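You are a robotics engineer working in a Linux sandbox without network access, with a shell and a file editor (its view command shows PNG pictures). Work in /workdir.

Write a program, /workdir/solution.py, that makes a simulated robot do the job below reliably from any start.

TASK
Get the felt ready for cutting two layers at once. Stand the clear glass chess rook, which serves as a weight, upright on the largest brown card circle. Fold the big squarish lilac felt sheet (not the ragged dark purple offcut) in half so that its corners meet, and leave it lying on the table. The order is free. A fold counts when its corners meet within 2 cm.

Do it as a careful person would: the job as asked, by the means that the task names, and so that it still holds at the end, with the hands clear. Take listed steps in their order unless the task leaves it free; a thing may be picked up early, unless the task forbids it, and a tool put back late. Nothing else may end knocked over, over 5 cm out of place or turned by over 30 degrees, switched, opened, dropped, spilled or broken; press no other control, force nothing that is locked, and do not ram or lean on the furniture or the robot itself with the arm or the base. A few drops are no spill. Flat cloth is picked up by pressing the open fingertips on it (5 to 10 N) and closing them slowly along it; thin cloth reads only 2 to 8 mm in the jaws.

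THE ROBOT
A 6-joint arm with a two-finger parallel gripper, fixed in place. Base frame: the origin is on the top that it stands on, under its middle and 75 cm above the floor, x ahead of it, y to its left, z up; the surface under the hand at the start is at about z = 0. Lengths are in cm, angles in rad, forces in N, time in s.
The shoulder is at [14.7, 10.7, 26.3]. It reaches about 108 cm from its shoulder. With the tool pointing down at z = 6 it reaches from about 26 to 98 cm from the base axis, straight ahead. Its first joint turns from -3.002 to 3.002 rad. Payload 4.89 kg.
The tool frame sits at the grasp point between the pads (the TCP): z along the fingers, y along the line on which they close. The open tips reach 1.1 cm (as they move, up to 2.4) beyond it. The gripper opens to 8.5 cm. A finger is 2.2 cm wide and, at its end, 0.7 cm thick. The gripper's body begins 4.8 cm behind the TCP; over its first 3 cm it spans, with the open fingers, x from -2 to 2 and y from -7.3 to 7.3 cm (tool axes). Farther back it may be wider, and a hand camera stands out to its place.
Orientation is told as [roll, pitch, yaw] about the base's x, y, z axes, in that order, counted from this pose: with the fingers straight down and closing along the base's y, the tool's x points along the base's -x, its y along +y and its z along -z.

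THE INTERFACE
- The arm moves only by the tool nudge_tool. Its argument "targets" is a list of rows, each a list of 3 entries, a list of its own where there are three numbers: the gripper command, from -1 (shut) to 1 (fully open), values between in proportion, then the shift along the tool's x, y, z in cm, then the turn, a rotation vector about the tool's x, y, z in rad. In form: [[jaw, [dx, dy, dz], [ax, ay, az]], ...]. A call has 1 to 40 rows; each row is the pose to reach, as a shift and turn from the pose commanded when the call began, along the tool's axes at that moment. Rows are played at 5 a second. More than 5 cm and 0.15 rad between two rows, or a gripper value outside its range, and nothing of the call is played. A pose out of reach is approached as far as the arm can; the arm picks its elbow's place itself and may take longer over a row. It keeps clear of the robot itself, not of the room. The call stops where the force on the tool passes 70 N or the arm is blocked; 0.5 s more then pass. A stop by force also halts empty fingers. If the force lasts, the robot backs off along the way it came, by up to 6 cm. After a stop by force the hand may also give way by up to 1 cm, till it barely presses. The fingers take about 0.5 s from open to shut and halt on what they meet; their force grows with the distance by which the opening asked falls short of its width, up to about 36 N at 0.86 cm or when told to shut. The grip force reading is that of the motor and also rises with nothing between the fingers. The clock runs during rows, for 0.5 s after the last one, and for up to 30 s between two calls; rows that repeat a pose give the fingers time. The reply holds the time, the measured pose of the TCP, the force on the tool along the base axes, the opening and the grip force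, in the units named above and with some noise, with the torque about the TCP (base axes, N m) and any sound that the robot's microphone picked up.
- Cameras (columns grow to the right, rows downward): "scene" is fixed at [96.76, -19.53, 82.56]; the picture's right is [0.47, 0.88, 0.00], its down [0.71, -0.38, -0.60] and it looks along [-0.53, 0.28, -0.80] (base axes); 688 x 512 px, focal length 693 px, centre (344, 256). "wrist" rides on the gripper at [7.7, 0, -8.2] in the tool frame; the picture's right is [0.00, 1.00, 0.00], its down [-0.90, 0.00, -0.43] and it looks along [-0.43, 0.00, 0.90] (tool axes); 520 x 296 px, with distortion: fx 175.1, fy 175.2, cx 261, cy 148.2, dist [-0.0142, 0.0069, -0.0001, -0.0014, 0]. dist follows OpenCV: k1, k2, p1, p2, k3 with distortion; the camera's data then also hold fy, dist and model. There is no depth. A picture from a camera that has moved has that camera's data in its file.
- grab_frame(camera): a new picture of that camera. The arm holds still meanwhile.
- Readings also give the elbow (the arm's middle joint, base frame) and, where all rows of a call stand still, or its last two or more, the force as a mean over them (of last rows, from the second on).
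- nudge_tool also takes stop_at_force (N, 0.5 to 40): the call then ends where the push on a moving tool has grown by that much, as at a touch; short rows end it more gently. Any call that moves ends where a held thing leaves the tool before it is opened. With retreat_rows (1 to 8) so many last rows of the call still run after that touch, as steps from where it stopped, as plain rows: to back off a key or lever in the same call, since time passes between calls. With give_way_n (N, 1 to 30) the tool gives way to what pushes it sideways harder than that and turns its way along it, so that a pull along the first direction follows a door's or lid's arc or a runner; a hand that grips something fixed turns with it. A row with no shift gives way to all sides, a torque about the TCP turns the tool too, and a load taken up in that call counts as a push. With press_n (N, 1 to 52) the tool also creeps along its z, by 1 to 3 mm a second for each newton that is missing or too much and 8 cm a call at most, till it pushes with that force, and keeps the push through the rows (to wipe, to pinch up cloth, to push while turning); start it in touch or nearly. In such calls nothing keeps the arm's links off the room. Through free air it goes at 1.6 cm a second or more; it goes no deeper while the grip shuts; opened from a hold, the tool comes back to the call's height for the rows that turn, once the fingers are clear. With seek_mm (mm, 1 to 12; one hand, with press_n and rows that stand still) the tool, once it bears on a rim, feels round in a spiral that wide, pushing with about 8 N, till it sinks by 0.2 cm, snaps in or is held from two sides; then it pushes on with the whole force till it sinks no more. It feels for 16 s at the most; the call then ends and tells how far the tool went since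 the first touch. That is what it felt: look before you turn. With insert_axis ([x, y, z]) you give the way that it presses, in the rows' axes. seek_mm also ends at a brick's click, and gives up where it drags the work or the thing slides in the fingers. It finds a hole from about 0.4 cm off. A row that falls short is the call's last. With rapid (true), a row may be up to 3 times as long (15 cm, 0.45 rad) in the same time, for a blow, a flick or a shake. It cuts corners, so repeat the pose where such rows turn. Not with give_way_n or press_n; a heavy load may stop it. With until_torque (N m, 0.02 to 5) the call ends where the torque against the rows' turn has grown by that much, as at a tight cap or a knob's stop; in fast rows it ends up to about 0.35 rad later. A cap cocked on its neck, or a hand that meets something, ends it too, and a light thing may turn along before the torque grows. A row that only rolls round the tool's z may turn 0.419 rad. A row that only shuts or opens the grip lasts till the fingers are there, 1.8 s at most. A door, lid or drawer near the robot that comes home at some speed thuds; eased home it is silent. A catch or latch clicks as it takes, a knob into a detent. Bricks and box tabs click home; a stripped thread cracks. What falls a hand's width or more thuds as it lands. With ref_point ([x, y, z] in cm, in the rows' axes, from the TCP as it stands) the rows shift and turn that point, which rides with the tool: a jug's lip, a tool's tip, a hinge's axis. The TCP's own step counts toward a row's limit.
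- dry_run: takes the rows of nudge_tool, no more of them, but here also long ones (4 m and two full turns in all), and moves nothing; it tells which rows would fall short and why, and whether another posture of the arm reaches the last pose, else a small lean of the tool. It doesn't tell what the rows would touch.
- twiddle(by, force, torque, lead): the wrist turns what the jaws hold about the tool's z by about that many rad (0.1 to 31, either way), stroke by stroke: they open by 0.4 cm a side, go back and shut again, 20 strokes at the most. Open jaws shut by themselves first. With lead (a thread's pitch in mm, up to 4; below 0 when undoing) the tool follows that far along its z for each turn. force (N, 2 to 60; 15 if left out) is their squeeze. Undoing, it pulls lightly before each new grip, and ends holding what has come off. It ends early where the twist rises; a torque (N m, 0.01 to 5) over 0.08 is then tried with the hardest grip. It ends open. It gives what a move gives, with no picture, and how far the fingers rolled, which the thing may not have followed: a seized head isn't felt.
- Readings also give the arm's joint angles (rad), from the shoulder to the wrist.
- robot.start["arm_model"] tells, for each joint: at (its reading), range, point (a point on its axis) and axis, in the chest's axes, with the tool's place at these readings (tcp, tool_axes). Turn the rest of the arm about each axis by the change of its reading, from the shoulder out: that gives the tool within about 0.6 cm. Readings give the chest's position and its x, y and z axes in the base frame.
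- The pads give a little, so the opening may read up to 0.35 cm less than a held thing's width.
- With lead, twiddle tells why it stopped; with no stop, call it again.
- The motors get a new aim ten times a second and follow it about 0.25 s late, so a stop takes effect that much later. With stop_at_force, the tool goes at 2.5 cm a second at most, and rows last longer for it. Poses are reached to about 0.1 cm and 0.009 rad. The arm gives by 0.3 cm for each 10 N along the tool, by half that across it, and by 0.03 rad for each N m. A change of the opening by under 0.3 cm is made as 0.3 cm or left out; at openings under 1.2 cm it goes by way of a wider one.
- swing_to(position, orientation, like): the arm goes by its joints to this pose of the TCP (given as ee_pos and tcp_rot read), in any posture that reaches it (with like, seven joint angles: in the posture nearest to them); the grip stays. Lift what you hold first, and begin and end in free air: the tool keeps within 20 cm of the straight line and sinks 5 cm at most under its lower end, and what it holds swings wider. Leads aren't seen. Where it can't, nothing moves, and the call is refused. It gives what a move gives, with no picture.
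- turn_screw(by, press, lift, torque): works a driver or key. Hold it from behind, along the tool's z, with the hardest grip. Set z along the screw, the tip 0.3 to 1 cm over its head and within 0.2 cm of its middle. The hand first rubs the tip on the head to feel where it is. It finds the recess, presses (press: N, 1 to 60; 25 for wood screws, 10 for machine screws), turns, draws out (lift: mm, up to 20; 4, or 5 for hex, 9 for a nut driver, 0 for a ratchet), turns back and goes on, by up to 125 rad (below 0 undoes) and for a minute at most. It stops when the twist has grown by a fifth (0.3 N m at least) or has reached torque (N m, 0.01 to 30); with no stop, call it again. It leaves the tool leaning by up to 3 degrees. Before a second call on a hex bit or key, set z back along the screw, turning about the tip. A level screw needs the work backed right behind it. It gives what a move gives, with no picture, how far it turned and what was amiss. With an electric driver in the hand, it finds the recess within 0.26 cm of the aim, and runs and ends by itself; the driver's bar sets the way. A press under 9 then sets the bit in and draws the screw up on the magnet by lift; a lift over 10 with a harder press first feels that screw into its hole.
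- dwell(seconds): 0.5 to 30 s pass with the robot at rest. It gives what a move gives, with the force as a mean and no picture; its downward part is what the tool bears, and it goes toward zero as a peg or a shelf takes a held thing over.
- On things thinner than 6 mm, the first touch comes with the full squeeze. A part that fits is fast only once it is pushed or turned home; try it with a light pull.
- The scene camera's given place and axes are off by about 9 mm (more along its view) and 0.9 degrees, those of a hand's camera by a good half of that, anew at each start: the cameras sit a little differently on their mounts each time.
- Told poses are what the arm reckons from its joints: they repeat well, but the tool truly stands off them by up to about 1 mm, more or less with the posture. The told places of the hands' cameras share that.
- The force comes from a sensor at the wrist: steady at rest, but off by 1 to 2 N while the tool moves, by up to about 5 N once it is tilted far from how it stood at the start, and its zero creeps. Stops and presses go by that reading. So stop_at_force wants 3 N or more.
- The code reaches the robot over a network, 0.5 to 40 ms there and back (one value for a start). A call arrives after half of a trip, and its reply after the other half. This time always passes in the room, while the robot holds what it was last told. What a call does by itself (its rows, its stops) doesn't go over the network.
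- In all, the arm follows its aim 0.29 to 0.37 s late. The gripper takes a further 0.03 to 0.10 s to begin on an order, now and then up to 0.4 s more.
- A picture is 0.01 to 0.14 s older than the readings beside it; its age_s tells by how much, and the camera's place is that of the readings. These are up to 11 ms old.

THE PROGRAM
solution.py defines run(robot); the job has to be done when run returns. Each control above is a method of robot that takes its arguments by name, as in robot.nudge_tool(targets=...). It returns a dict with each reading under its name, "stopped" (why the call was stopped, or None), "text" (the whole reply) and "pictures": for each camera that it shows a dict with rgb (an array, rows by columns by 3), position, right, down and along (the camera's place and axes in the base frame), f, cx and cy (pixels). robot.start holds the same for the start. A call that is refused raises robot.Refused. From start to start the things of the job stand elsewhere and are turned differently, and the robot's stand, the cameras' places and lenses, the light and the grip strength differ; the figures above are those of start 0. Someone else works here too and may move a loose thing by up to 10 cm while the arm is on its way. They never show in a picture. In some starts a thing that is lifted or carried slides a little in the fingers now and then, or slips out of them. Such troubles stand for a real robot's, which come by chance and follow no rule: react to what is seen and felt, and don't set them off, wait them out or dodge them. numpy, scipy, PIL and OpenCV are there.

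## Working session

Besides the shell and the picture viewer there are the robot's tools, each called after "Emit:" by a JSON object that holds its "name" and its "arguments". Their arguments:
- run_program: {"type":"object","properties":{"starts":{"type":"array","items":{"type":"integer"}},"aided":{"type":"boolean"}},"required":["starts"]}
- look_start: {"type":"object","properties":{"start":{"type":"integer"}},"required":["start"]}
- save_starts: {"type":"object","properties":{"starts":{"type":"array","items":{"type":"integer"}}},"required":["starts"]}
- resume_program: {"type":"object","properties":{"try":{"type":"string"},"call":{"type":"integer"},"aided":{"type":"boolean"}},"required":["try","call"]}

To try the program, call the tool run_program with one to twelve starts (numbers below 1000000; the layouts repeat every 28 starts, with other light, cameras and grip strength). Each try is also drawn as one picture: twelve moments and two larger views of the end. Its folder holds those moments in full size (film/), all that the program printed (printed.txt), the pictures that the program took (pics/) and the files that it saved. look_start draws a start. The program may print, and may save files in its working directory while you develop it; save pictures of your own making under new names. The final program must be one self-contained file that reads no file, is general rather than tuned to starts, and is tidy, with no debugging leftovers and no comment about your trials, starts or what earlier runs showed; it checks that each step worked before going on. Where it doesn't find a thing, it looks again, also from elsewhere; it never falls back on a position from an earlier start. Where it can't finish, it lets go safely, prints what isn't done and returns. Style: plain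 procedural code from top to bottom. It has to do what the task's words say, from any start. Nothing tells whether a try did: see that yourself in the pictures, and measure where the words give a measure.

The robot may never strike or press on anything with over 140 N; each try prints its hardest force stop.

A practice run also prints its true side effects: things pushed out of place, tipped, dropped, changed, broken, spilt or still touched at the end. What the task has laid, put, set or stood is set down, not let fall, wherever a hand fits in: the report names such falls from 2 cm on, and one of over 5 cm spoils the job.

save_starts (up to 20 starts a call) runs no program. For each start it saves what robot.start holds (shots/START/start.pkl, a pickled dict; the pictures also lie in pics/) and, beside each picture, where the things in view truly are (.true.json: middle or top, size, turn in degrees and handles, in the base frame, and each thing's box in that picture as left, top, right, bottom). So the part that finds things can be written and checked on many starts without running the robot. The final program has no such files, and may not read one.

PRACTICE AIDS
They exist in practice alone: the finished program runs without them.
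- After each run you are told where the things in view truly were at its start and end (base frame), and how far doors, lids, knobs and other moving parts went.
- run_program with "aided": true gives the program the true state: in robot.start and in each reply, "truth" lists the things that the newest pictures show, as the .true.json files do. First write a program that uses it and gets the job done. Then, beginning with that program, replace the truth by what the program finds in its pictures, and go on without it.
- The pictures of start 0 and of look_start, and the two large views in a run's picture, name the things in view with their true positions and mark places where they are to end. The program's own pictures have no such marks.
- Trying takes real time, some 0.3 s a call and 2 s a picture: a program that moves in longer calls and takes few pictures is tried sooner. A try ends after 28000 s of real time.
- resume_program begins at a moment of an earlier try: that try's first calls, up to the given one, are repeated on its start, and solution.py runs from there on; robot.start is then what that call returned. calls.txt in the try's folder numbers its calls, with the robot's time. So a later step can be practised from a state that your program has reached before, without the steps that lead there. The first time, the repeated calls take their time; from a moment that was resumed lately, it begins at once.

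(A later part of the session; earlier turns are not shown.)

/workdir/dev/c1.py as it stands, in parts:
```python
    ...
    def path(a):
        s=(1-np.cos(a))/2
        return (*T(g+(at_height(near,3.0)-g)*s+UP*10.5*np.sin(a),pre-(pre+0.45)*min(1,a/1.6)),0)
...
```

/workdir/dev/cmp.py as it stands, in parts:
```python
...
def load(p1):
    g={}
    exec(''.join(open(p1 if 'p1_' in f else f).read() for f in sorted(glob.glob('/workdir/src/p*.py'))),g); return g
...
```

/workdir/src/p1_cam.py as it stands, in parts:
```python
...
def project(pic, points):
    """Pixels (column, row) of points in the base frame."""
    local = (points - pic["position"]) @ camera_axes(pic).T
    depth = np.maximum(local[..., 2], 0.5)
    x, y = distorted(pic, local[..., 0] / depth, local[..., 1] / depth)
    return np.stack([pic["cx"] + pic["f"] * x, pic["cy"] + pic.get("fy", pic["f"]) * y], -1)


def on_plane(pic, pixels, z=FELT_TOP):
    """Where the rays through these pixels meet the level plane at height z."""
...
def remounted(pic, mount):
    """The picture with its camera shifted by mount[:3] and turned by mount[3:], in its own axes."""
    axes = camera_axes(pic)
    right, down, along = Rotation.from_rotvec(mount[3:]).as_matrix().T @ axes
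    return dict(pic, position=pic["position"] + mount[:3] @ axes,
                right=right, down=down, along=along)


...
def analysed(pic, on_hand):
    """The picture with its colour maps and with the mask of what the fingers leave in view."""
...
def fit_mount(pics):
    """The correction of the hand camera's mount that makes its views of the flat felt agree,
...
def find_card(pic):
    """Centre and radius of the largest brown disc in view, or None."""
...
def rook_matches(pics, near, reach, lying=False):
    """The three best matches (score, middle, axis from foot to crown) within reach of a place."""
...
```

Emit:
{"name": "run_program", "arguments": {"starts": [210,211,212,213,214,215,216,217,218,219,220,221]}}

```text
start 210: the program ran to its end; ended at 113 s after 78 calls; force stops 0; side effects: none; picture: runs/034_start210/film.png
truly, at the start (base frame, cm): glass chess rook middle [51.8, 9.5, 2.6], turned -129.0 degrees; large card circle middle [35.0, 0.0, 0.0], its own corners [[29.3, -5.7, 0.0], [40.7, -5.7, 0.0], [40.7, 5.7, 0.0], [29.3, 5.7, 0.0]], 100% lying open; lilac felt sheet middle [62.0, 1.0, 0.1], its own corners [[51.0, -8.5, 0.1], [72.7, -10.7, 0.2], [75.2, 10.2, 0.1], [48.7, 9.4, 0.1]], 100% lying open
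truly, at the end (base frame, cm): glass chess rook middle [34.9, -0.3, 2.5], turned -128.0 degrees; large card circle middle [35.0, 0.0, 0.0], its own corners [[29.3, -5.7, 0.0], [40.7, -5.7, 0.0], [40.7, 5.7, 0.0], [29.3, 5.7, 0.0]], 100% lying open; lilac felt sheet middle [56.5, 0.8, 1.0], its own corners [[52.3, -9.2, 0.1], [51.7, -10.5, 0.7], [49.6, 9.9, 0.3], [49.1, 8.7, 0.1]], 52% lying open; pencil pot middle [41.5, -16.0, 4.5], turned 0.0 degrees; framed magnet board middle [27.0, -24.5, 6.4], turned 0.0 degrees; thread spool middle [52.7, -16.3, 2.4], turned 0.0 degrees; thread spool middle [50.5, -20.7, 2.4], turned 0.0 degrees; thread spool middle [57.7, -16.3, 2.4], turned 0.0 degrees; thread spool middle [55.5, -20.7, 2.4], turned 0.0 degrees; wooden spool tray middle [56.0, -18.5, 1.1], turned 2.0 degrees; thread spool middle [60.5, -20.7, 2.4], turned 0.0 degrees
The rook stands on the large card circle.
The felt is folded; its corners meet within 1.6 cm.

start 211: the program ran to its end; ended at 206 s after 118 calls; force stops 0; side effects: none; picture: runs/034_start211/film.png
truly, at the start (base frame, cm): glass chess rook middle [70.3, -7.7, 2.6], turned 89.0 degrees; large card circle middle [40.0, 0.0, 0.0], its own corners [[34.3, -5.7, 0.0], [45.7, -5.7, 0.0], [45.7, 5.7, 0.0], [34.3, 5.7, 0.0]], 100% lying open; lilac felt sheet middle [66.9, 1.2, 0.1], its own corners [[56.2, -8.6, 0.1], [77.8, -10.3, 0.2], [79.9, 10.6, 0.1], [53.4, 9.3, 0.1]], 100% lying open; craft table top [41.0, -30.8, 0.0], turned 0.0 degrees; pencil pot middle [46.5, -16.0, 4.5], turned 0.0 degrees; framed magnet board middle [32.0, -24.5, 6.4], turned 0.0 degrees; thread spool middle [55.5, -20.7, 2.4], turned 0.0 degrees; thread spool middle [57.7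, -16.3, 2.4], turned 0.0 degrees; brass pattern weight middle [38.1, -29.0, 0.5], turned 14.0 degrees; thread spool middle [60.5, -20.7, 2.4], turned 0.0 degrees; thread spool middle [62.7, -16.3, 2.4], turned 0.0 degrees; wooden spool tray middle [61.0, -18.5, 1.1], turned 2.0 degrees; thread spool middle [65.5, -20.7, 2.4], turned 0.0 degrees; wooden stuffing stick middle [54.7, -41.5, 0.9], turned -18.0 degrees; drawing compass middle [25.1, -39.9, 0.7], turned 0.0 degrees; button middle [71.3, -28.3, 0.9], turned 30.0 degrees
truly, at the end (base frame, cm): glass chess rook middle [70.3, -7.7, 2.6], turned 89.0 degrees; large card circle middle [40.0, 0.0, 0.0], its own corners [[34.3, -5.7, 0.0], [45.7, -5.7, 0.0], [45.7, 5.7, 0.0], [34.3, 5.7, 0.0]], 100% lying open; lilac felt sheet middle [66.9, 1.2, 0.1], its own corners [[56.2, -8.6, 0.1], [77.8, -10.3, 0.2], [79.9, 10.6, 0.1], [53.4, 9.3, 0.1]], 100% lying open; button tin lid middle [78.5, -18.0, 3.6], turned 0.0 degrees; thread spool middle [62.7, -16.3, 2.4], turned 0.0 degrees; thread spool middle [65.5, -20.7, 2.4], turned 0.0 degrees; button tin middle [78.5, -18.0, 1.9], turned 0.0 degrees; thread spool middle [57.7, -16.3, 2.4], turned 0.0 degrees; thread spool middle [60.5, -20.7, 2.4], turned 0.0 degrees; wooden spool tray middle [61.0, -18.5, 1.1], turned 2.0 degrees; thread spool middle [55.5, -20.7, 2.4], turned 0.0 degrees; button middle [71.3, -28.3, 0.9], turned 30.0 degrees; button dish middle [72.0, -29.5, 1.2], turned 0.0 degrees; button middle [73.4, -29.5, 0.9], turned 0.0 degrees; pencil pot middle [46.5, -16.0, 4.5], turned 0.0 degrees; button middle [71.3, -30.7, 0.9], turned 60.0 degrees
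Not done: the rook is not standing on the large card circle.
Not done: the felt is not folded with its corners meeting.

start 212: the program ran to its end; ended at 110 s after 70 calls; force stops 0; side effects: none; picture: runs/034_start212/film.png
truly, at the start (base frame, cm): glass chess rook middle [73.0, -3.9, 2.6], turned 68.0 degrees; large card circle middle [40.0, 0.0, 0.0], its own corners [[34.3, -5.7, 0.0], [45.7, -5.7, 0.0], [45.7, 5.7, 0.0], [34.3, 5.7, 0.0]], 100% lying open; lilac felt sheet middle [67.0, 0.9, 0.1], its own corners [[56.1, -8.7, 0.1], [77.7, -10.7, 0.2], [80.2, 10.1, 0.1], [53.7, 9.3, 0.1]], 100% lying open; craft table top [41.0, -30.8, 0.0], turned 0.0 degrees; framed magnet board middle [32.0, -24.5, 6.4], turned 0.0 degrees; pencil pot middle [46.5, -16.0, 4.5], turned 0.0 degrees; brass pattern weight middle [38.1, -29.0, 0.5], turned 14.0 degrees; dome magnet middle [28.8, -26.1, 4.1], turned 0.0 degrees; thread spool middle [55.5, -20.7, 2.4], turned 0.0 degrees; bead-head pin middle [23.2, -30.1, 5.8], turned 0.0 degrees; bead-head pin middle [23.5, -28.3, 4.8], turned 0.0 degrees; bead-head pin middle [23.4, -30.6, 5.2], turned 0.0 degrees; crystal magnet middle [26.1, -26.2, 2.8], turned 0.0 degrees; thread spool middle [57.7, -16.3, 2.4], turned 0.0 degrees; bead-head pin middle [22.0, -31.3, 5.9], turned 0.0 degrees; thread spool middle [60.5, -20.7, 2.4], turned 0.0 degrees
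truly, at the end (base frame, cm): glass chess rook middle [39.9, -0.1, 2.5], turned 73.0 degrees; large card circle middle [40.0, 0.0, 0.0], its own corners [[34.3, -5.7, 0.0], [45.7, -5.8, 0.0], [45.7, 5.7, 0.0], [34.3, 5.7, 0.0]], 100% lying open; lilac felt sheet middle [61.3, 0.8, 1.2], its own corners [[57.1, -9.0, 0.1], [56.5, -10.3, 0.1], [54.6, 10.2, 0.2], [54.2, 8.9, 0.1]], 52% lying open; craft table top [41.0, -30.8, 0.0], turned 0.0 degrees; pencil pot middle [46.5, -16.0, 4.5], turned 0.0 degrees; framed magnet board middle [32.0, -24.5, 6.4], turned 0.0 degrees; thread spool middle [57.7, -16.3, 2.4], turned 0.0 degrees; dome magnet middle [28.8, -26.1, 4.1], turned 0.0 degrees; thread spool middle [55.5, -20.7, 2.4], turned 0.0 degrees; crystal magnet middle [26.1, -26.2, 2.8], turned 0.0 degrees; bead-head pin middle [23.5, -28.3, 4.8], turned 0.0 degrees; bead-head pin middle [21.5, -27.4, 3.9], turned 0.0 degrees; thread spool middle [62.7, -16.3, 2.4], turned 0.0 degrees; bead-head pin middle [23.2, -30.1, 5.8], turned 0.0 degrees; brass pattern weight middle [38.1, -29.0, 0.5], turned 14.0 degrees; thread spool middle [60.5, -20.7, 2.4], turned 0.0 degrees
The rook stands on the large card circle.
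The felt is folded; its corners meet within 1.4 cm.

start 213: the program ran to its end; ended at 134 s after 88 calls; force stops 0; side effects: none; picture: runs/034_start213/film.png
truly, at the start (base frame, cm): glass chess rook middle [74.1, 4.4, 2.6], turned -112.0 degrees; large card circle middle [35.0, 0.0, 0.0], its own corners [[29.3, -5.7, 0.0], [40.7, -5.7, 0.0], [40.7, 5.7, 0.0], [29.3, 5.7, 0.0]], 100% lying open; lilac felt sheet middle [61.8, 1.0, 0.1], its own corners [[51.0, -8.7, 0.1], [72.6, -10.6, 0.2], [74.9, 10.2, 0.1], [48.4, 9.2, 0.1]], 100% lying open; pencil pot middle [41.5, -16.0, 4.5], turned 0.0 degrees; thread spool middle [52.7, -16.3, 2.4], turned 0.0 degrees; thread spool middle [50.5, -20.7, 2.4], turned 0.0 degrees; thread spool middle [57.7, -16.3, 2.4], turned 0.0 degrees; thread spool middle [55.5, -20.7, 2.4], turned 0.0 degrees; wooden spool tray middle [56.0, -18.5, 1.1], turned 2.0 degrees; thread spool middle [60.5, -20.7, 2.4], turned 0.0 degrees; framed magnet board middle [27.0, -24.5, 6.4], turned 0.0 degrees; button tin lid middle [73.5, -18.0, 3.6], turned 0.0 degrees; bead-head pin middle [18.2, -30.1, 5.8], turned 0.0 degrees; button tin middle [73.5, -18.0, 1.9], turned 0.0 degrees; bead-head pin middle [16.9, -30.0, 5.4], turned 0.0 degrees; button middle [66.3, -28.3, 0.9], turned 30.0 degrees
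truly, at the end (base frame, cm): glass chess rook middle [34.5, 0.0, 2.5], turned -113.0 degrees; large card circle middle [35.0, 0.0, 0.0], its own corners [[29.3, -5.7, 0.0], [40.8, -5.7, 0.0], [40.7, 5.8, 0.0], [29.3, 5.7, 0.0]], 100% lying open; lilac felt sheet middle [56.2, 1.0, 1.0], its own corners [[51.9, -8.8, 0.1], [51.1, -10.3, 0.4], [49.4, 10.2, 0.3], [49.3, 9.2, 0.1]], 52% lying open; pencil pot middle [41.5, -16.0, 4.5], turned 0.0 degrees; framed magnet board middle [27.0, -24.5, 6.4], turned 0.0 degrees; thread spool middle [52.7, -16.3, 2.4], turned 0.0 degrees; thread spool middle [50.5, -20.7, 2.4], turned 0.0 degrees; thread spool middle [57.7, -16.3, 2.4], turned 0.0 degrees; thread spool middle [55.5, -20.7, 2.4], turned 0.0 degrees; wooden spool tray middle [56.0, -18.5, 1.1], turned 2.0 degrees; bead-head pin middle [18.2, -30.1, 5.8], turned 0.0 degrees; bead-head pin middle [16.9, -30.0, 5.4], turned 0.0 degrees; thread spool middle [60.5, -20.7, 2.4], turned 0.0 degrees; pincushion middle [16.6, -31.1, 1.7], turned 0.0 degrees
truly, parts that move: presser foot lever turns from 0 (shut) to 60 (open) degrees: 0 at the start, 0 to 0 on the way, 0 at the end; presser foot slides from 0 (shut) to 9 (open) mm: 0 at the start, 0 to 0 on the way, 0 at the end; needle bar slides from 0 (shut) to 28 (open) mm: 0 at the start, 0 to 0 on the way, 0 at the end
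The rook stands on the large card circle.
The felt is folded; its corners meet within 1.7 cm.

start 214: the program ran to its end; ended at 127 s after 88 calls; force stops 0; side effects: none; picture: runs/034_start214/film.png
truly, at the start (base frame, cm): glass chess rook middle [65.7, 6.6, 2.6], turned 8.0 degrees; large card circle middle [35.0, 5.0, 0.0], its own corners [[29.3, -0.7, 0.0], [40.7, -0.7, 0.0], [40.7, 10.7, 0.0], [29.3, 10.7, 0.0]], 100% lying open; lilac felt sheet middle [62.0, 6.0, 0.1], its own corners [[51.0, -3.5, 0.1], [72.6, -5.7, 0.2], [75.2, 15.2, 0.1], [48.7, 14.5, 0.1]], 100% lying open; craft table top [36.0, -25.8, 0.0], turned 0.0 degrees; pencil pot middle [41.5, -11.0, 4.5], turned 0.0 degrees; thread spool middle [52.7, -11.3, 2.4], turned 0.0 degrees; thread spool middle [57.7, -11.3, 2.4], turned 0.0 degrees; wooden spool tray middle [56.0, -13.5, 1.1], turned 2.0 degrees; thread spool middle [50.5, -15.7, 2.4], turned 0.0 degrees; thread spool middle [55.5, -15.7, 2.4], turned 0.0 degrees; thread spool middle [60.5, -15.7, 2.4], turned 0.0 degrees; button tin lid middle [73.5, -13.0, 3.6], turned 0.0 degrees; button tin middle [73.5, -13.0, 1.9], turned 0.0 degrees
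truly, at the end (base frame, cm): glass chess rook middle [34.7, 4.9, 2.5], turned 4.0 degrees; large card circle middle [35.0, 5.0, 0.0], its own corners [[29.3, -0.7, 0.0], [40.7, -0.7, 0.0], [40.7, 10.7, 0.0], [29.3, 10.7, 0.0]], 100% lying open; lilac felt sheet middle [56.8, 5.9, 1.0], its own corners [[52.2, -3.8, 0.1], [52.4, -5.5, 0.7], [50.1, 15.0, 0.3], [49.4, 14.1, 0.1]], 52% lying open; craft table top [36.0, -25.8, 0.0], turned 0.0 degrees; pencil pot middle [41.5, -11.0, 4.5], turned 0.0 degrees; framed magnet board middle [27.0, -19.5, 6.4], turned 0.0 degrees; thread spool middle [52.7, -11.3, 2.4], turned 0.0 degrees; thread spool middle [50.5, -15.7, 2.4], turned 0.0 degrees; dome magnet middle [23.8, -21.1, 4.1], turned 0.0 degrees; thread spool middle [57.7, -11.3, 2.4], turned 0.0 degrees; crystal magnet middle [21.1, -21.2, 2.8], turned 0.0 degrees; wooden spool tray middle [56.0, -13.5, 1.1], turned 2.0 degrees; thread spool middle [55.5, -15.7, 2.4], turned 0.0 degrees; brass pattern weight middle [33.1, -24.0, 0.5], turned 14.0 degrees; thread spool middle [60.5, -15.7, 2.4], turned 0.0 degrees; pincushion middle [16.6, -26.1, 1.7], turned 0.0 degrees
The rook stands on the large card circle.
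The felt is folded; its corners meet within 1.7 cm.

start 215: the program ran to its end; ended at 173 s after 120 calls; force stops 0; side effects: none; picture: runs/034_start215/film.png
truly, at the start (base frame, cm): glass chess rook middle [55.3, 4.8, 2.6], turned -144.0 degrees; large card circle middle [40.0, 0.0, 0.0], its own corners [[34.3, -5.7, 0.0], [45.7, -5.7, 0.0], [45.7, 5.7, 0.0], [34.3, 5.7, 0.0]], 100% lying open; lilac felt sheet middle [66.9, 1.0, 0.1], its own corners [[55.9, -8.6, 0.1], [77.5, -10.8, 0.2], [80.1, 10.1, 0.1], [53.6, 9.4, 0.1]], 100% lying open; craft table top [41.0, -30.8, 0.0], turned 0.0 degrees; framed magnet board middle [32.0, -24.5, 6.4], turned 0.0 degrees; pencil pot middle [46.5, -16.0, 4.5], turned 0.0 degrees; brass pattern weight middle [38.1, -29.0, 0.5], turned 14.0 degrees; thread spool middle [55.5, -20.7, 2.4], turned 0.0 degrees; thread spool middle [57.7, -16.3, 2.4], turned 0.0 degrees; thread spool middle [60.5, -20.7, 2.4], turned 0.0 degrees; pincushion middle [21.6, -31.1, 1.7], turned 0.0 degrees; wooden spool tray middle [61.0, -18.5, 1.1], turned 2.0 degrees; thread spool middle [62.7, -16.3, 2.4], turned 0.0 degrees; drawing compass middle [25.1, -39.9, 0.7], turned 0.0 degrees; thread spool middle [65.5, -20.7, 2.4], turned 0.0 degrees; wooden stuffing stick middle [54.7, -41.5, 0.9], turned -18.0 degrees
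truly, at the end (base frame, cm): glass chess rook middle [39.8, 0.0, 2.5], turned -144.0 degrees; large card circle middle [40.0, 0.0, 0.0], its own corners [[34.3, -5.7, 0.0], [45.7, -5.7, 0.0], [45.7, 5.7, 0.0], [34.3, 5.7, 0.0]], 100% lying open; lilac felt sheet middle [61.7, 0.6, 1.0], its own corners [[57.5, -9.2, 0.1], [57.0, -10.8, 0.4], [54.6, 9.6, 0.3], [54.5, 8.7, 0.1]], 52% lying open; craft table top [41.0, -30.8, 0.0], turned 0.0 degrees; pencil pot middle [46.5, -16.0, 4.5], turned 0.0 degrees; framed magnet board middle [32.0, -24.5, 6.4], turned 0.0 degrees; thread spool middle [57.7, -16.3, 2.4], turned 0.0 degrees; thread spool middle [55.5, -20.7, 2.4], turned 0.0 degrees; thread spool middle [62.7, -16.3, 2.4], turned 0.0 degrees; brass pattern weight middle [38.1, -29.0, 0.5], turned 14.0 degrees; thread spool middle [60.5, -20.7, 2.4], turned 0.0 degrees; wooden spool tray middle [61.0, -18.5, 1.1], turned 2.0 degrees; thread spool middle [65.5, -20.7, 2.4], turned 0.0 degrees; pincushion middle [21.6, -31.1, 1.7], turned 0.0 degrees
truly, parts that move: presser foot lever turns from 0 (shut) to 60 (open) degrees: 0 at the start, 0 to 0 on the way, 0 at the end
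The rook stands on the large card circle.
The felt is folded; its corners meet within 1.7 cm.

start 216: the program ran to its end; ended at 109 s after 70 calls; force stops 0; side effects: none; picture: runs/034_start216/film.png
truly, at the start (base frame, cm): glass chess rook middle [74.4, 7.6, 2.6], turned -38.0 degrees; large card circle middle [40.0, 0.0, 0.0], its own corners [[34.3, -5.7, 0.0], [45.7, -5.7, 0.0], [45.7, 5.7, 0.0], [34.3, 5.7, 0.0]], 100% lying open; lilac felt sheet middle [67.0, 1.0, 0.1], its own corners [[56.0, -8.7, 0.1], [77.7, -10.7, 0.2], [80.0, 10.2, 0.1], [53.6, 9.3, 0.1]], 100% lying open; thread spool middle [57.7, -16.3, 2.4], turned 0.0 degrees; pencil pot middle [46.5, -16.0, 4.5], turned 0.0 degrees; thread spool middle [62.7, -16.3, 2.4], turned 0.0 degrees
truly, at the end (base frame, cm): glass chess rook middle [40.2, -0.1, 2.5], turned -38.0 degrees; large card circle middle [40.0, 0.0, 0.0], its own corners [[34.3, -5.7, 0.0], [45.7, -5.7, 0.0], [45.7, 5.7, 0.0], [34.3, 5.7, 0.0]], 100% lying open; lilac felt sheet middle [61.4, 1.0, 1.2], its own corners [[57.1, -8.9, 0.1], [56.7, -10.1, 0.1], [54.9, 10.4, 0.2], [54.3, 9.0, 0.1]], 51% lying open; pencil pot middle [46.5, -16.0, 4.5], turned 0.0 degrees; framed magnet board middle [32.0, -24.5, 6.4], turned 0.0 degrees; thread spool middle [57.7, -16.3, 2.4], turned 0.0 degrees; thread spool middle [55.5, -20.7, 2.4], turned 0.0 degrees; thread spool middle [62.7, -16.3, 2.4], turned 0.0 degrees; thread spool middle [60.5, -20.7, 2.4], turned 0.0 degrees; wooden spool tray middle [61.0, -18.5, 1.1], turned 2.0 degrees; thread spool middle [65.5, -20.7, 2.4], turned 0.0 degrees; pincushion middle [21.6, -31.1, 1.7], turned 0.0 degrees
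truly, parts that move: presser foot slides from 0 (shut) to 9 (open) mm: 0 at the start, 0 to 0 on the way, 0 at the end; needle bar slides from 0 (shut) to 28 (open) mm: 0 at the start, 0 to 0 on the way, 0 at the end
The rook stands on the large card circle.
The felt is folded; its corners meet within 1.5 cm.

start 217: the program ran to its end; ended at 115 s after 78 calls; force stops 0; side effects: none; picture: runs/034_start217/film.png
truly, at the start (base frame, cm): glass chess rook middle [70.8, 0.0, 2.6], turned 141.0 degrees; large card circle middle [35.0, 5.0, 0.0], its own corners [[29.3, -0.7, 0.0], [40.7, -0.7, 0.0], [40.7, 10.7, 0.0], [29.3, 10.7, 0.0]], 100% lying open; lilac felt sheet middle [61.9, 5.9, 0.1], its own corners [[50.9, -3.5, 0.1], [72.5, -5.9, 0.2], [75.2, 15.0, 0.1], [48.7, 14.5, 0.1]], 100% lying open; craft table top [36.0, -25.8, 0.0], turned 0.0 degrees
truly, at the end (base frame, cm): glass chess rook middle [34.8, 4.8, 2.5], turned 132.0 degrees; large card circle middle [35.0, 4.9, 0.0], its own corners [[29.2, -0.8, 0.0], [40.7, -0.9, 0.0], [40.8, 10.6, 0.0], [29.3, 10.7, 0.0]], 100% lying open; lilac felt sheet middle [56.5, 5.7, 1.1], its own corners [[52.2, -4.2, 0.1], [51.8, -5.5, 0.1], [49.8, 15.0, 0.2], [49.3, 13.8, 0.1]], 52% lying open; craft table top [36.0, -25.8, 0.0], turned 0.0 degrees; pencil pot middle [41.5, -11.0, 4.5], turned 0.0 degrees; framed magnet board middle [27.0, -19.5, 6.4], turned 0.0 degrees; thread spool middle [52.7, -11.3, 2.4], turned 0.0 degrees; thread spool middle [50.5, -15.7, 2.4], turned 0.0 degrees; thread spool middle [57.7, -11.3, 2.4], turned 0.0 degrees; thread spool middle [55.5, -15.7, 2.4], turned 0.0 degrees; wooden spool tray middle [56.0, -13.5, 1.1], turned 2.0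 degrees; brass pattern weight middle [33.1, -24.0, 0.5], turned 14.0 degrees; thread spool middle [60.5, -15.7, 2.4], turned 0.0 degrees; pincushion middle [16.6, -26.1, 1.7], turned 0.0 degrees
The rook stands on the large card circle.
The felt is folded; its corners meet within 1.5 cm.

start 218: the program ran to its end; ended at 165 s after 108 calls; force stops 0; side effects: none; picture: runs/034_start218/film.png
truly, at the start (base frame, cm): glass chess rook middle [57.9, 5.4, 2.6], turned -123.0 degrees; large card circle middle [35.0, 0.0, 0.0], its own corners [[29.3, -5.7, 0.0], [40.7, -5.7, 0.0], [40.7, 5.7, 0.0], [29.3, 5.7, 0.0]], 100% lying open; lilac felt sheet middle [62.2, 1.1, 0.1], its own corners [[51.1, -8.3, 0.1], [72.6, -10.8, 0.2], [75.5, 10.1, 0.1], [49.0, 9.6, 0.1]], 100% lying open; craft table top [36.0, -30.8, 0.0], turned 0.0 degrees; thread spool middle [60.5, -20.7, 2.4], turned 0.0 degrees; thread spool middle [55.5, -20.7, 2.4], turned 0.0 degrees; thread spool middle [57.7, -16.3, 2.4], turned 0.0 degrees; thread spool middle [52.7, -16.3, 2.4], turned 0.0 degrees; thread spool middle [50.5, -20.7, 2.4], turned 0.0 degrees; button tin lid middle [73.5, -18.0, 3.6], turned 0.0 degrees; wooden spool tray middle [56.0, -18.5, 1.1], turned 2.0 degrees; button middle [66.3, -28.3, 0.9], turned 30.0 degrees; button dish middle [67.0, -29.5, 1.2], turned 0.0 degrees; button middle [66.3, -30.7, 0.9], turned 60.0 degrees; button middle [68.4, -29.5, 0.9], turned 0.0 degrees; button tin middle [73.5, -18.0, 1.9], turned 0.0 degrees
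truly, at the end (base frame, cm): glass chess rook middle [34.9, 0.1, 2.5], turned -126.0 degrees; large card circle middle [35.0, 0.0, 0.0], its own corners [[29.3, -5.7, 0.0], [40.7, -5.7, 0.0], [40.7, 5.7, 0.0], [29.3, 5.7, 0.0]], 100% lying open; lilac felt sheet middle [56.8, 1.2, 1.0], its own corners [[52.3, -8.6, 0.1], [51.6, -10.0, 0.7], [50.1, 10.5, 0.3], [49.9, 9.4, 0.1]], 51% lying open; craft table top [36.0, -30.8, 0.0], turned 0.0 degrees; pencil pot middle [41.5, -16.0, 4.5], turned 0.0 degrees; framed magnet board middle [27.0, -24.5, 6.4], turned 0.0 degrees; thread spool middle [52.7, -16.3, 2.4], turned 0.0 degrees; thread spool middle [50.5, -20.7, 2.4], turned 0.0 degrees; thread spool middle [57.7, -16.3, 2.4], turned 0.0 degrees; thread spool middle [55.5, -20.7, 2.4], turned 0.0 degrees; wooden spool tray middle [56.0, -18.5, 1.1], turned 2.0 degrees; brass pattern weight middle [33.1, -29.0, 0.5], turned 14.0 degrees; thread spool middle [60.5, -20.7, 2.4], turned 0.0 degrees
The rook stands on the large card circle.
The felt is folded; its corners meet within 1.7 cm.

start 219: the program ran to its end; ended at 131 s after 90 calls; force stops 0; side effects: none; picture: runs/034_start219/film.png
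truly, at the start (base frame, cm): glass chess rook middle [58.3, 7.0, 2.6], turned -86.0 degrees; large card circle middle [40.0, 0.0, 0.0], its own corners [[34.3, -5.7, 0.0], [45.7, -5.7, 0.0], [45.7, 5.7, 0.0], [34.3, 5.7, 0.0]], 100% lying open; lilac felt sheet middle [67.0, 1.1, 0.1], its own corners [[56.0, -8.3, 0.1], [77.5, -10.8, 0.2], [80.3, 10.1, 0.1], [53.8, 9.7, 0.1]], 100% lying open; craft table top [41.0, -30.8, 0.0], turned 0.0 degrees; pencil pot middle [46.5, -16.0, 4.5], turned 0.0 degrees; thread spool middle [55.5, -20.7, 2.4], turned 0.0 degrees; thread spool middle [57.7, -16.3, 2.4], turned 0.0 degrees; framed magnet board middle [32.0, -24.5, 6.4], turned 0.0 degrees; thread spool middle [60.5, -20.7, 2.4], turned 0.0 degrees; thread spool middle [62.7, -16.3, 2.4], turned 0.0 degrees; wooden spool tray middle [61.0, -18.5, 1.1], turned 2.0 degrees; thread spool middle [65.5, -20.7, 2.4], turned 0.0 degrees; brass pattern weight middle [38.1, -29.0, 0.5], turned 14.0 degrees; wooden stuffing stick middle [54.7, -41.5, 0.9], turned -18.0 degrees; button middle [71.3, -28.3, 0.9], turned 30.0 degrees; button middle [71.3, -30.7, 0.9], turned 60.0 degrees
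truly, at the end (base frame, cm): glass chess rook middle [39.8, 0.1, 2.5], turned -86.0 degrees; large card circle middle [40.0, 0.0, 0.0], its own corners [[34.3, -5.7, 0.0], [45.7, -5.7, 0.0], [45.7, 5.7, 0.0], [34.3, 5.7, 0.0]], 100% lying open; lilac felt sheet middle [61.3, 0.9, 1.0], its own corners [[57.3, -9.1, 0.1], [56.9, -10.5, 0.4], [54.1, 9.8, 0.4], [53.7, 8.7, 0.1]], 51% lying open; craft table top [41.0, -30.8, 0.0], turned 0.0 degrees; pencil pot middle [46.5, -16.0, 4.5], turned 0.0 degrees; framed magnet board middle [32.0, -24.5, 6.4], turned 0.0 degrees; thread spool middle [57.7, -16.3, 2.4], turned 0.0 degrees; thread spool middle [55.5, -20.7, 2.4], turned 0.0 degrees; thread spool middle [62.7, -16.3, 2.4], turned 0.0 degrees; brass pattern weight middle [38.1, -29.0, 0.5], turned 14.0 degrees; wooden spool tray middle [61.0, -18.5, 1.1], turned 2.0 degrees; thread spool middle [60.5, -20.7, 2.4], turned 0.0 degrees; thread spool middle [65.5, -20.7, 2.4], turned 0.0 degrees; pincushion middle [21.6, -31.1, 1.7], turned 0.0 degrees
The rook stands on the large card circle.
The felt is folded; its corners meet within 1.6 cm.

start 220: the program ran to its end; ended at 111 s after 70 calls; force stops 0; side effects: none; picture: runs/034_start220/film.png
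truly, at the start (base frame, cm): glass chess rook middle [69.9, -0.4, 2.6], turned 73.0 degrees; large card circle middle [40.0, 0.0, 0.0], its own corners [[34.3, -5.7, 0.0], [45.7, -5.7, 0.0], [45.7, 5.7, 0.0], [34.3, 5.7, 0.0]], 100% lying open; lilac felt sheet middle [67.0, 1.0, 0.1], its own corners [[56.0, -8.6, 0.1], [77.7, -10.6, 0.2], [80.1, 10.2, 0.1], [53.6, 9.4, 0.1]], 100% lying open; craft table top [41.0, -30.8, 0.0], turned 0.0 degrees; pencil pot middle [46.5, -16.0, 4.5], turned 0.0 degrees; thread spool middle [55.5, -20.7, 2.4], turned 0.0 degrees; thread spool middle [57.7, -16.3, 2.4], turned 0.0 degrees; thread spool middle [60.5, -20.7, 2.4], turned 0.0 degrees; thread spool middle [62.7, -16.3, 2.4], turned 0.0 degrees; thread spool middle [65.5, -20.7, 2.4], turned 0.0 degrees; wooden spool tray middle [61.0, -18.5, 1.1], turned 2.0 degrees; framed magnet board middle [32.0, -24.5, 6.4], turned 0.0 degrees; brass pattern weight middle [38.1, -29.0, 0.5], turned 14.0 degrees; wooden stuffing stick middle [54.7, -41.5, 0.9], turned -18.0 degrees; button middle [71.3, -28.3, 0.9], turned 30.0 degrees; button middle [71.3, -30.7, 0.9], turned 60.0 degrees
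truly, at the end (base frame, cm): glass chess rook middle [39.8, 0.0, 2.5], turned 72.0 degrees; large card circle middle [40.0, 0.0, 0.0], its own corners [[34.3, -5.7, 0.0], [45.7, -5.7, 0.0], [45.7, 5.7, 0.0], [34.3, 5.7, 0.0]], 100% lying open; lilac felt sheet middle [61.5, 1.0, 1.2], its own corners [[57.1, -8.7, 0.1], [56.8, -10.3, 0.1], [54.8, 10.2, 0.2], [54.7, 9.3, 0.1]], 51% lying open; pencil pot middle [46.5, -16.0, 4.5], turned 0.0 degrees; framed magnet board middle [32.0, -24.5, 6.4], turned 0.0 degrees; thread spool middle [57.7, -16.3, 2.4], turned 0.0 degrees; thread spool middle [55.5, -20.7, 2.4], turned 0.0 degrees; thread spool middle [62.7, -16.3, 2.4], turned 0.0 degrees; thread spool middle [60.5, -20.7, 2.4], turned 0.0 degrees; wooden spool tray middle [61.0, -18.5, 1.1], turned 2.0 degrees; thread spool middle [65.5, -20.7, 2.4], turned 0.0 degrees; pincushion middle [21.6, -31.1, 1.7], turned 0.0 degrees
truly, parts that move: presser foot slides from 0 (shut) to 9 (open) mm: 0 at the start, 0 to 0 on the way, 0 at the end
The rook stands on the large card circle.
The felt is folded; its corners meet within 1.6 cm.

start 221: the program ran to its end; ended at 175 s after 120 calls; force stops 0; side effects: none; picture: runs/034_start221/film.png
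truly, at the start (base frame, cm): glass chess rook middle [75.2, 8.3, 2.6], turned 75.0 degrees; large card circle middle [40.0, 0.0, 0.0], its own corners [[34.3, -5.7, 0.0], [45.7, -5.7, 0.0], [45.7, 5.7, 0.0], [34.3, 5.7, 0.0]], 100% lying open; lilac felt sheet middle [66.9, 0.9, 0.1], its own corners [[55.9, -8.7, 0.1], [77.5, -10.8, 0.2], [80.0, 10.1, 0.1], [53.5, 9.3, 0.1]], 100% lying open; craft table top [41.0, -30.8, 0.0], turned 0.0 degrees; pencil pot middle [46.5, -16.0, 4.5], turned 0.0 degrees; thread spool middle [57.7, -16.3, 2.4], turned 0.0 degrees; thread spool middle [55.5, -20.7, 2.4], turned 0.0 degrees; thread spool middle [62.7, -16.3, 2.4], turned 0.0 degrees; thread spool middle [60.5, -20.7, 2.4], turned 0.0 degrees; wooden spool tray middle [61.0, -18.5, 1.1], turned 2.0 degrees; thread spool middle [65.5, -20.7, 2.4], turned 0.0 degrees; framed magnet board middle [32.0, -24.5, 6.4], turned 0.0 degrees; brass pattern weight middle [38.1, -29.0, 0.5], turned 14.0 degrees; button tin lid middle [78.5, -18.0, 3.6], turned 0.0 degrees; button middle [71.3, -28.3, 0.9], turned 30.0 degrees; button dish middle [72.0, -29.5, 1.2], turned 0.0 degrees
truly, at the end (base frame, cm): glass chess rook middle [40.1, 0.2, 2.5], turned 76.0 degrees; large card circle middle [40.0, -0.1, 0.0], its own corners [[34.3, -5.9, 0.0], [45.8, -5.8, 0.0], [45.6, 5.7, 0.0], [34.2, 5.5, 0.0]], 100% lying open; lilac felt sheet middle [61.8, 1.0, 1.0], its own corners [[56.9, -8.7, 0.1], [56.6, -10.0, 0.8], [55.6, 10.6, 0.2], [54.7, 9.3, 0.1]], 53% lying open; pencil pot middle [46.5, -16.0, 4.5], turned 0.0 degrees; framed magnet board middle [32.0, -24.5, 6.4], turned 0.0 degrees; thread spool middle [57.7, -16.3, 2.4], turned 0.0 degrees; thread spool middle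 [55.5, -20.7, 2.4], turned 0.0 degrees; thread spool middle [62.7, -16.3, 2.4], turned 0.0 degrees; thread spool middle [60.5, -20.7, 2.4], turned 0.0 degrees; wooden spool tray middle [61.0, -18.5, 1.1], turned 2.0 degrees; thread spool middle [65.5, -20.7, 2.4], turned 0.0 degrees; pincushion middle [21.6, -31.1, 1.7], turned 0.0 degrees
The rook stands on the large card circle.
The felt is folded; its corners meet within 1.7 cm.
```

```bash
cd /workdir && ls runs/034_start211 runs/034_start211/pics | head -30; ls runs/034_start211/pics | wc -l; head -c 700 runs/034_start211/pics/$(ls runs/034_start211/pics | grep json | sed -n 4p); echo; cut -c1-130 runs/034_start211/calls.txt | head -30; cat dev/lk.py
```

```text
runs/034_start211:
calls.txt
film
film.png
pics
printed.txt
solution.py

runs/034_start211/pics:
000_scene.json
000_scene.png
000_wrist.json
000_wrist.png
002_wrist.json
002_wrist.png
004_wrist.json
004_wrist.png
007_wrist.json
007_wrist.png
009_wrist.json
009_wrist.png
012_wrist.json
012_wrist.png
014_wrist.json
014_wrist.png
017_wrist.json
017_wrist.png
020_wrist.json
020_wrist.png
025_wrist.json
104
{"position": [69.64, 1.73, 30.07], "right": [0.0035, 1.0, -0.0012], "down": [0.9893, -0.0033, 0.1458], "along": [0.1458, -0.0016, -0.9893], "f": 175.1, "cx": 261.0, "cy": 148.2, "fy": 175.2, "dist": [-0.0142, 0.0069, -0.0001, -0.0014, 0], "model": "radial", "age_s": 0.026}
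1 2.6 s nudge_tool
2 2.6 s grab_frame
3 3.8 s nudge_tool
4 3.8 s grab_frame
5 7.2 s nudge_tool
6 7.2 s grab_frame
7 10.6 s nudge_tool
8 10.6 s grab_frame
9 14.0 s nudge_tool
10 14.0 s grab_frame
11 18.6 s nudge_tool
12 18.6 s grab_frame
13 20.8 s nudge_tool
14 20.8 s grab_frame
15 22.6 s nudge_tool
16 25.4 s nudge_tool
17 25.4 s grab_frame
18 26.2 s nudge_tool
19 27.4 s nudge_tool
20 28.8 s nudge_tool
21 28.8 s grab_frame
22 32.2 s nudge_tool
23 32.2 s grab_frame
24 35.6 s nudge_tool
25 35.6 s grab_frame
26 39.0 s nudge_tool
27 39.0 s grab_frame
28 43.0 s nudge_tool
29 43.0 s grab_frame
30 45.2 s nudge_tool
import sys,pickle,cv2,numpy as np
rows=[]
for spec in sys.argv[1:]:
    d,tag,idx=spec.split(':'); D=[p for t,p in pickle.load(open(f'runs/{d}/looks.pkl','rb')) if tag in t]
    r=np.hstack([cv2.resize(np.asarray(D[i]['rgb'])[...,::-1],(416,237),interpolation=cv2.INTER_AREA) for i in eval(idx)]); cv2.putText(r,d,(3,14),0,.5,(0,255,255)); rows.append(r)
cv2.imwrite('dev/a.png',np.vstack(rows))
```

```bash
cd /workdir && cat > dev/rp.py <<'E'
import pickle,glob,sys,json,os
exec(''.join(open(f).read() for f in sorted(glob.glob('/workdir/src/p*.py'))))
np.set_printoptions(precision=2,suppress=True,linewidth=200)
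def loadrun(d):
    P={}
    for f in sorted(glob.glob(f'/workdir/runs/{d}/pics/*_wrist.json')):
        p=json.load(open(f)); p['rgb']=cv2.imread(f[:-4]+'png')[...,::-1]
        for k in('right','down','along'): p[k]=np.array(p[k])
        P[int(os.path.basename(f)[:3])]=analysed(p,True)
    ks=sorted(P); m,dis=fit_mount([P[k] for k in ks[2:6]])
    return {k:remounted(p,m) for k,p in P.items()},dis
def crop(p,pt,r=45,z=3):
    c=project(p,np.array(pt,float)).round().astype(int)
    im=cv2.copyMakeBorder(np.ascontiguousarray(p['rgb'][...,::-1]),300,300,300,300,0)
    c=np.clip(c,[-200,-200],[720,496])+300
    return cv2.resize(im[c[1]-r:c[1]+r,c[0]-r:c[0]+r],None,fx=z,fy=z,interpolation=cv2.INTER_CUBIC)
E
python - <<'E'
exec(open('/workdir/dev/rp.py').read())
P,dis=loadrun('034_start211'); print(dis,sorted(P))
T=np.array([70.3,-7.7,2.6])
print([(round(float(s),2),m) for s,m,_ in rook_matches([P[k] for k in(4,7,9,12) if k in P],T,8)])
ks=[k for k in sorted(P)][2:14]
ims=[]
for k in ks:
    s,m,_=rook_matches([P[k]],T,3.0)[0]; s0,m0,_=rook_matches([P[k]],T,0)[0]
    print(k,P[k]['position'],round(float(s),2),m,round(float(s0),2),m0)
    im=crop(P[k],T,42); cv2.putText(im,str(k),(3,14),0,.5,(0,255,255)); ims.append(im)
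cv2.imwrite('dev/a.png',np.vstack([np.hstack(ims[:6]),np.hstack(ims[6:12])]))
E
```

```text
0.05468619850616377 [0, 2, 4, 7, 9, 12, 14, 17, 20, 25, 28, 30, 33, 35, 38, 41, 46, 49, 51, 54, 57, 59, 62, 64, 67, 69, 73, 75, 78, 80, 83, 85, 89, 93, 96, 98, 100, 103, 105, 107, 110, 112, 114, 118, 122, 124, 127, 129, 131, 134, 137]
[(0.23, array([70.18, -7.57,  2.55])), (0.04, array([ 67.71, -13.76,   2.55])), (-0.01, array([65.16, -0.1 ,  2.55]))]
4 [69.6   1.53 29.87] 0.21 [70.16 -7.84  2.55] 0.21 [70.17 -7.83  2.55]
7 [ 66.73 -10.05  22.92] 0.35 [70.22 -7.56  2.55] 0.34 [70.3  -7.51  2.55]
9 [47.65  1.49 28.9 ] 0.18 [70.1  -7.56  2.55] 0.18 [70.11 -7.58  2.55]
12 [66.35 13.27 23.04] 0.25 [70.1  -7.38  2.55] 0.25 [70.11 -7.39  2.55]
14 [60.11  0.59 17.32] 0.3 [70.5  -7.65  2.55] 0.31 [70.49 -7.64  2.55]
17 [ 57.48 -10.36  17.23] 0.26 [70.22 -7.56  2.55] 0.26 [70.24 -7.58  2.55]
20 [62.77 -7.81 15.48] 0.18 [70.9  -7.5   2.55] 0.18 [70.24 -7.83  2.55]
25 [64.58  1.39 29.85] 0.2 [70.35 -8.03  2.55] 0.2 [70.3  -8.01  2.55]
28 [61.7  -9.89 23.02] 0.21 [70.31 -7.56  2.55] 0.21 [70.3  -7.58  2.55]
30 [42.63  1.38 28.93] 0.12 [68.38 -6.03  2.55] 0.09 [70.55 -7.58  2.55]
33 [61.28 13.31 22.95] 0.38 [70.16 -7.44  2.55] 0.38 [70.17 -7.45  2.55]
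35 [60.23  0.45 17.38] 0.31 [70.44 -7.78  2.55] 0.31 [70.42 -7.76  2.55]
```

View /workdir/dev/a.png

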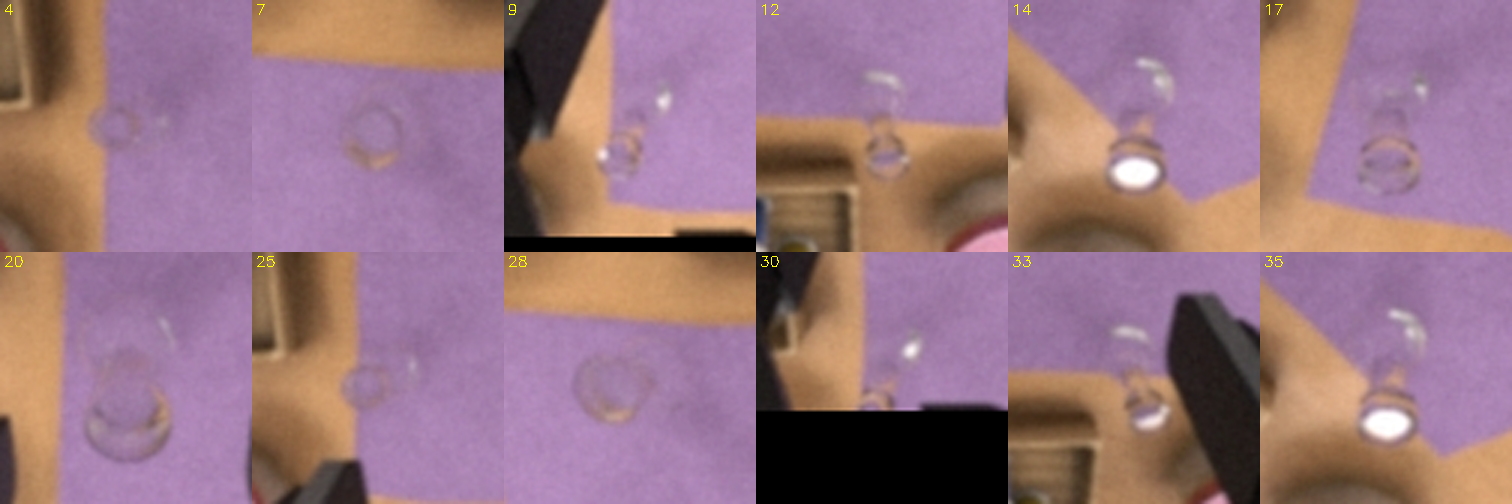

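```bash
cd /workdir && cat > dev/mkds.py <<'E'
exec(open('/workdir/dev/rp.py').read())
def slim(p): return {k:v for k,v in p.items() if k not in('smooth','purple','cool','clear')}
DS={}
for d in sorted(os.listdir('runs')):
    if int(d[:3])<15 or not os.path.isdir(f'runs/{d}/pics'): continue
    s=int(d.split('start')[1])
    fs=sorted(glob.glob(f'runs/{d}/pics/*_wrist.json'))
    if len(fs)<14: continue
    z=[json.load(open(f))['position'][2] for f in fs]
    # standard order: start, locate, survey x4, close x2, grip x2, card, close x2
    if not(z[8]<z[7] and (s==211 or z[9]<z[8] and z[10]>z[11] and abs(z[11]-z[12])<0.5)): continue
    if s in DS and s<200 and d[:3] in('030','032'): continue
    DS[s]=d
OUT={}
for s,d in DS.items():
    fs=sorted(glob.glob(f'runs/{d}/pics/*_wrist.json')); P=[]
    for f in fs[:13]+fs[-2:]:
        p=json.load(open(f)); p['rgb']=cv2.imread(f[:-4]+'png')[...,::-1]
        for k in('right','down','along'): p[k]=np.array(p[k])
        P.append(analysed(p,True))
    m,dis=fit_mount(P[2:6]); P=[remounted(p,m) for p in P]
    aim=np.mean([on_plane(p,np.array([261.,190.]),2.5) for p in P[6:8]],0)
    T=rook_matches(P[6:8]+([] if s==211 else P[8:10]),aim,10)[0][1]
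    o=dict(run=d,survey=P[2:6],close=P[6:8],g1=P[8:9],T=T)
    if s!=211:
        C=find_card(P[10]); 
        if C is None: print('no card',d); continue
        o.update(g2=P[9:10],oncard=P[11:13],C=rook_matches(P[10:13],C[0],3)[0][1],cardpic=P[10:11])
    for k,v in o.items():
        if isinstance(v,list): o[k]=[slim(p) for p in v]
    OUT[s]=o; print(s,d[:3],T[:2].round(1),o.get('C',T)[:2].round(1),end='; ',flush=True)
pickle.dump(OUT,open('dev/rookds.pkl','wb'))
E
python dev/mkds.py
```

```text
19 015 [55.4  4.7] [40.1 -0.2]; 20 015 [74.6  7.6] [40. -0.]; 21 033 [71.1 -0.2] [34.7  4.7]; 22 029 [58.1  5.3] [34.8 -0.3]; 23 016 [58.3  7.1] [39.9  3.2]; 24 016 [70.  -0.3] [40.2  2.9]; 25 016 [75.2  8.3] [40.9  2.7]; 26 029 [56.9  8.2] [40.2 -0.1]; 27 033 [72.2  3.7] [39.8 -0.3]; 4 029 [79.5  6.9] [39.2  0.4]; 8 029 [60.   0.4] [39.8  0.2]; 9 033 [55.8  4.6] [39.9 -0.1]; 200 031 [79.6  6.7] [39.4  0.1]; 201 031 [74.5  0.2] [40.   4.9]; 202 031 [65.8  5.9] [35.   4.8]; 203 031 [67.3  8.2] [34.8  0. ]; 204 031 [59.8 -0.2] [39.6 -0.2]; 205 031 [55.9  4.8] [40.2  0. ]; 206 031 [57.3  1.8] [39.9  0.1]; 207 031 [75.5 -2.8] [40.1 -0.1]; 208 031 [62.9 -1.2] [40.   0.2]; 209 031 [71.2  8.3] [40.1  0.1]; 11 033 [75.5 -2.8] [40.1 -0. ]; 13 033 [71.2  8.2] [39.6  0.1]; 210 034 [51.7  9.5] [34.9 -0.3]; 211 034 [70.3 -7.6] [70.3 -7.6]; 212 034 [73.  -3.9] [39.9 -0.1]; 213 034 [74.6  4.3] [34.7 -0. ]; 214 034 [65.5  6.8] [34.4  5. ]; 215 034 [55.4  4.7] [39.8 -0.1]; 216 034 [74.3  7.8] [40.1  0.2]; 217 034 [71.  -0.3] [34.8  4.6]; 218 034 [58.1  5.4] [35.2  0.2]; 219 034 [58.2  7.1] [39.5  0.1]; 220 034 [70.1 -0.4] [39.8 -0.2]; 221 034 [75.1  8.2] [39.9  0.2]; 
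```

```bash
cd /workdir && cat > dev/rs.py <<'E'
exec(open('/workdir/dev/rp.py').read())
OUT=pickle.load(open('dev/rookds.pkl','rb'))
def degrade(p,blur,noise,rng):
    im=np.asarray(p['rgb'],np.float32)
    if blur: im=cv2.GaussianBlur(im,(0,0),blur)
    if noise: im=im+noise*(rng.normal(size=im.shape[:2])[...,None]+0.5*rng.normal(size=im.shape))
    return dict(p,rgb=np.clip(im,0,255))
def stats(blur=0,noise=0,verbose=False,stages=(('survey',30),('close',5),('g1',3),('g2',0),('oncard',4))):
    rng=np.random.default_rng(0); R={}
    for s,o in OUT.items():
        row=''
        for k,reach in stages:
            if k not in o: continue
            pics=[analysed(degrade(p,blur,noise,rng),True) for p in o[k]]; T=o['C' if k=='oncard' else 'T']
            t=rook_matches(pics,T,0.0)[0]
            M=rook_matches(pics,T,max(reach,7))
            f=max([m[0] for m in M if np.linalg.norm(m[1]-T)>1.2],default=-1)
            R.setdefault(k,[]).append((t[0],f,t[0]-f,np.linalg.norm(t[1]-T),s)); row+=' %s %.2f/%.2f'%(k,t[0],f)
        if verbose: print(s,row)
    for k,v in R.items():
        v=np.array(v); print('%-7s'%k,'true',np.percentile(v[:,0],[0,10,50]),'false',np.percentile(v[:,1],[50,90,100]),'margin',np.percentile(v[:,2],[0,10,50]),'err',np.percentile(v[:,3],[50,100]),'worst',v[np.argsort(v[:,0])[:3],4].astype(int))
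if __name__=='__main__':
    stats(); print('degraded'); stats(0.8,3)
E
time python dev/rs.py
```

```text
survey  true [0.16 0.21 0.34] false [0.02 0.07 0.09] margin [0.13 0.19 0.3 ] err [0.13 0.31] worst [200  21 203]
close   true [0.27 0.32 0.42] false [0.01 0.03 0.07] margin [0.26 0.3  0.41] err [0.09 0.27] worst [211 221  20]
g1      true [0.18 0.37 0.43] false [0.15 0.2  0.23] margin [0.09 0.22 0.29] err [0.12 0.34] worst [211  20  11]
g2      true [0.42 0.44 0.56] false [0.19 0.22 0.25] margin [0.21 0.28 0.37] err [0.06 0.26] worst [ 20 215 216]
oncard  true [-0.02  0.29  0.46] false [0.09 0.15 0.17] margin [-0.15  0.21  0.34] err [0.12 0.36] worst [23 24 25]
degraded
survey  true [0.08 0.13 0.21] false [0.03 0.06 0.07] margin [0.02 0.11 0.18] err [0.12 0.34] worst [ 21 200 221]
close   true [0.18 0.23 0.29] false [0.01 0.03 0.06] margin [0.17 0.22 0.28] err [0.06 0.32] worst [ 19 211 221]
g1      true [0.11 0.24 0.3 ] false [0.13 0.17 0.23] margin [-0.02  0.1   0.17] err [0.13 0.44] worst [211  19  20]
g2      true [0.29 0.35 0.42] false [0.18 0.2  0.25] margin [0.11 0.17 0.25] err [0.09 0.38] worst [ 19 206   8]
oncard  true [-0.03  0.15  0.23] false [0.04 0.08 0.19] margin [-0.13 -0.    0.2 ] err [0.09 0.66] worst [23 24 25]
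real	2m10.121s
user	2m6.728s
sys	0m11.819s
```

```bash
cd /workdir && cat > dev/rs2.py <<'E'
import sys; sys.path.insert(0,'dev')
from rs import *
for s in (23,24,25):
    for k in('oncard','C','cardpic'): OUT[s].pop(k,None)
pickle.dump(OUT,open('dev/rookds.pkl','wb'))
rng=np.random.default_rng(0)
for blur,noise in((0,0),(0.8,3)):
    R={}
    for s,o in OUT.items():
        for k,ps,T,r in(('close',o['close'],o['T'],5),)+((('oncard',o['oncard'],o['C'],4),('oncard3',o['oncard']+o['cardpic'],o['C'],4)) if 'C' in o else ()):
            pics=[analysed(degrade(p,blur,noise,rng),True) for p in ps]
            t=rook_matches(pics,T,r)[0]; l=rook_matches(pics,T,r,True)[0]
            R.setdefault(k,[]).append((t[0],l[0],l[0]/t[0],np.linalg.norm(t[1]-T),s))
    for k,v in R.items():
        v=np.array(v); print('%-7s'%k,'stand',np.percentile(v[:,0],[0,10,50]),'lying',np.percentile(v[:,1],[50,90,100]),'ratio',np.percentile(v[:,2],[50,90,100]),'err',v[:,3].max().round(2),'worst',v[np.argsort(v[:,0])[:3],4].astype(int),v[np.argsort(-v[:,2])[:3],4].astype(int))
ims=[np.vstack([crop(p,OUT[s]['C'],48,2) for p in OUT[s]['oncard']+OUT[s]['cardpic']]) for s in(9,19,20,200,203,206,215,221)]
cv2.imwrite('dev/a.png',np.hstack(ims))
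for s in (9,19,210,214): print([p['position'].round(1).tolist() for p in OUT[s]['oncard']])
E
time python dev/rs2.py
```

```text
close   stand [0.27 0.32 0.41] lying [0.13 0.19 0.24] ratio [0.3  0.4  0.57] err 0.28 worst [211 221  20] [221  25 214]
oncard  stand [0.26 0.37 0.47] lying [0.32 0.37 0.42] ratio [0.68 0.79 0.88] err 0.27 worst [214 202   9] [ 21 214 204]
oncard3 stand [0.28 0.36 0.49] lying [0.21 0.25 0.28] ratio [0.43 0.5  0.53] err 0.0 worst [214  11   9] [  9 213 202]
close   stand [0.18 0.23 0.3 ] lying [0.09 0.16 0.2 ] ratio [0.33 0.47 0.63] err 0.33 worst [211  19 221] [  8 218 221]
oncard  stand [0.15 0.19 0.24] lying [0.17 0.21 0.26] ratio [0.72 0.87 1.17] err 2.82 worst [214 210 217] [214 210 217]
oncard3 stand [0.12 0.17 0.24] lying [0.1  0.12 0.15] ratio [0.43 0.56 0.82] err 0.19 worst [210 214   9] [214 213 218]
[[30.4, 7.9, 16.9], [29.8, 7.0, 16.9]]
[[30.7, 8.1, 17.9], [29.8, 6.7, 17.9]]
[[26.5, 4.7, 20.1], [26.5, 4.7, 20.1]]
[[26.4, 11.6, 19.4], [26.4, 11.6, 19.5]]
real	1m18.035s
user	1m17.250s
sys	0m0.924s
```

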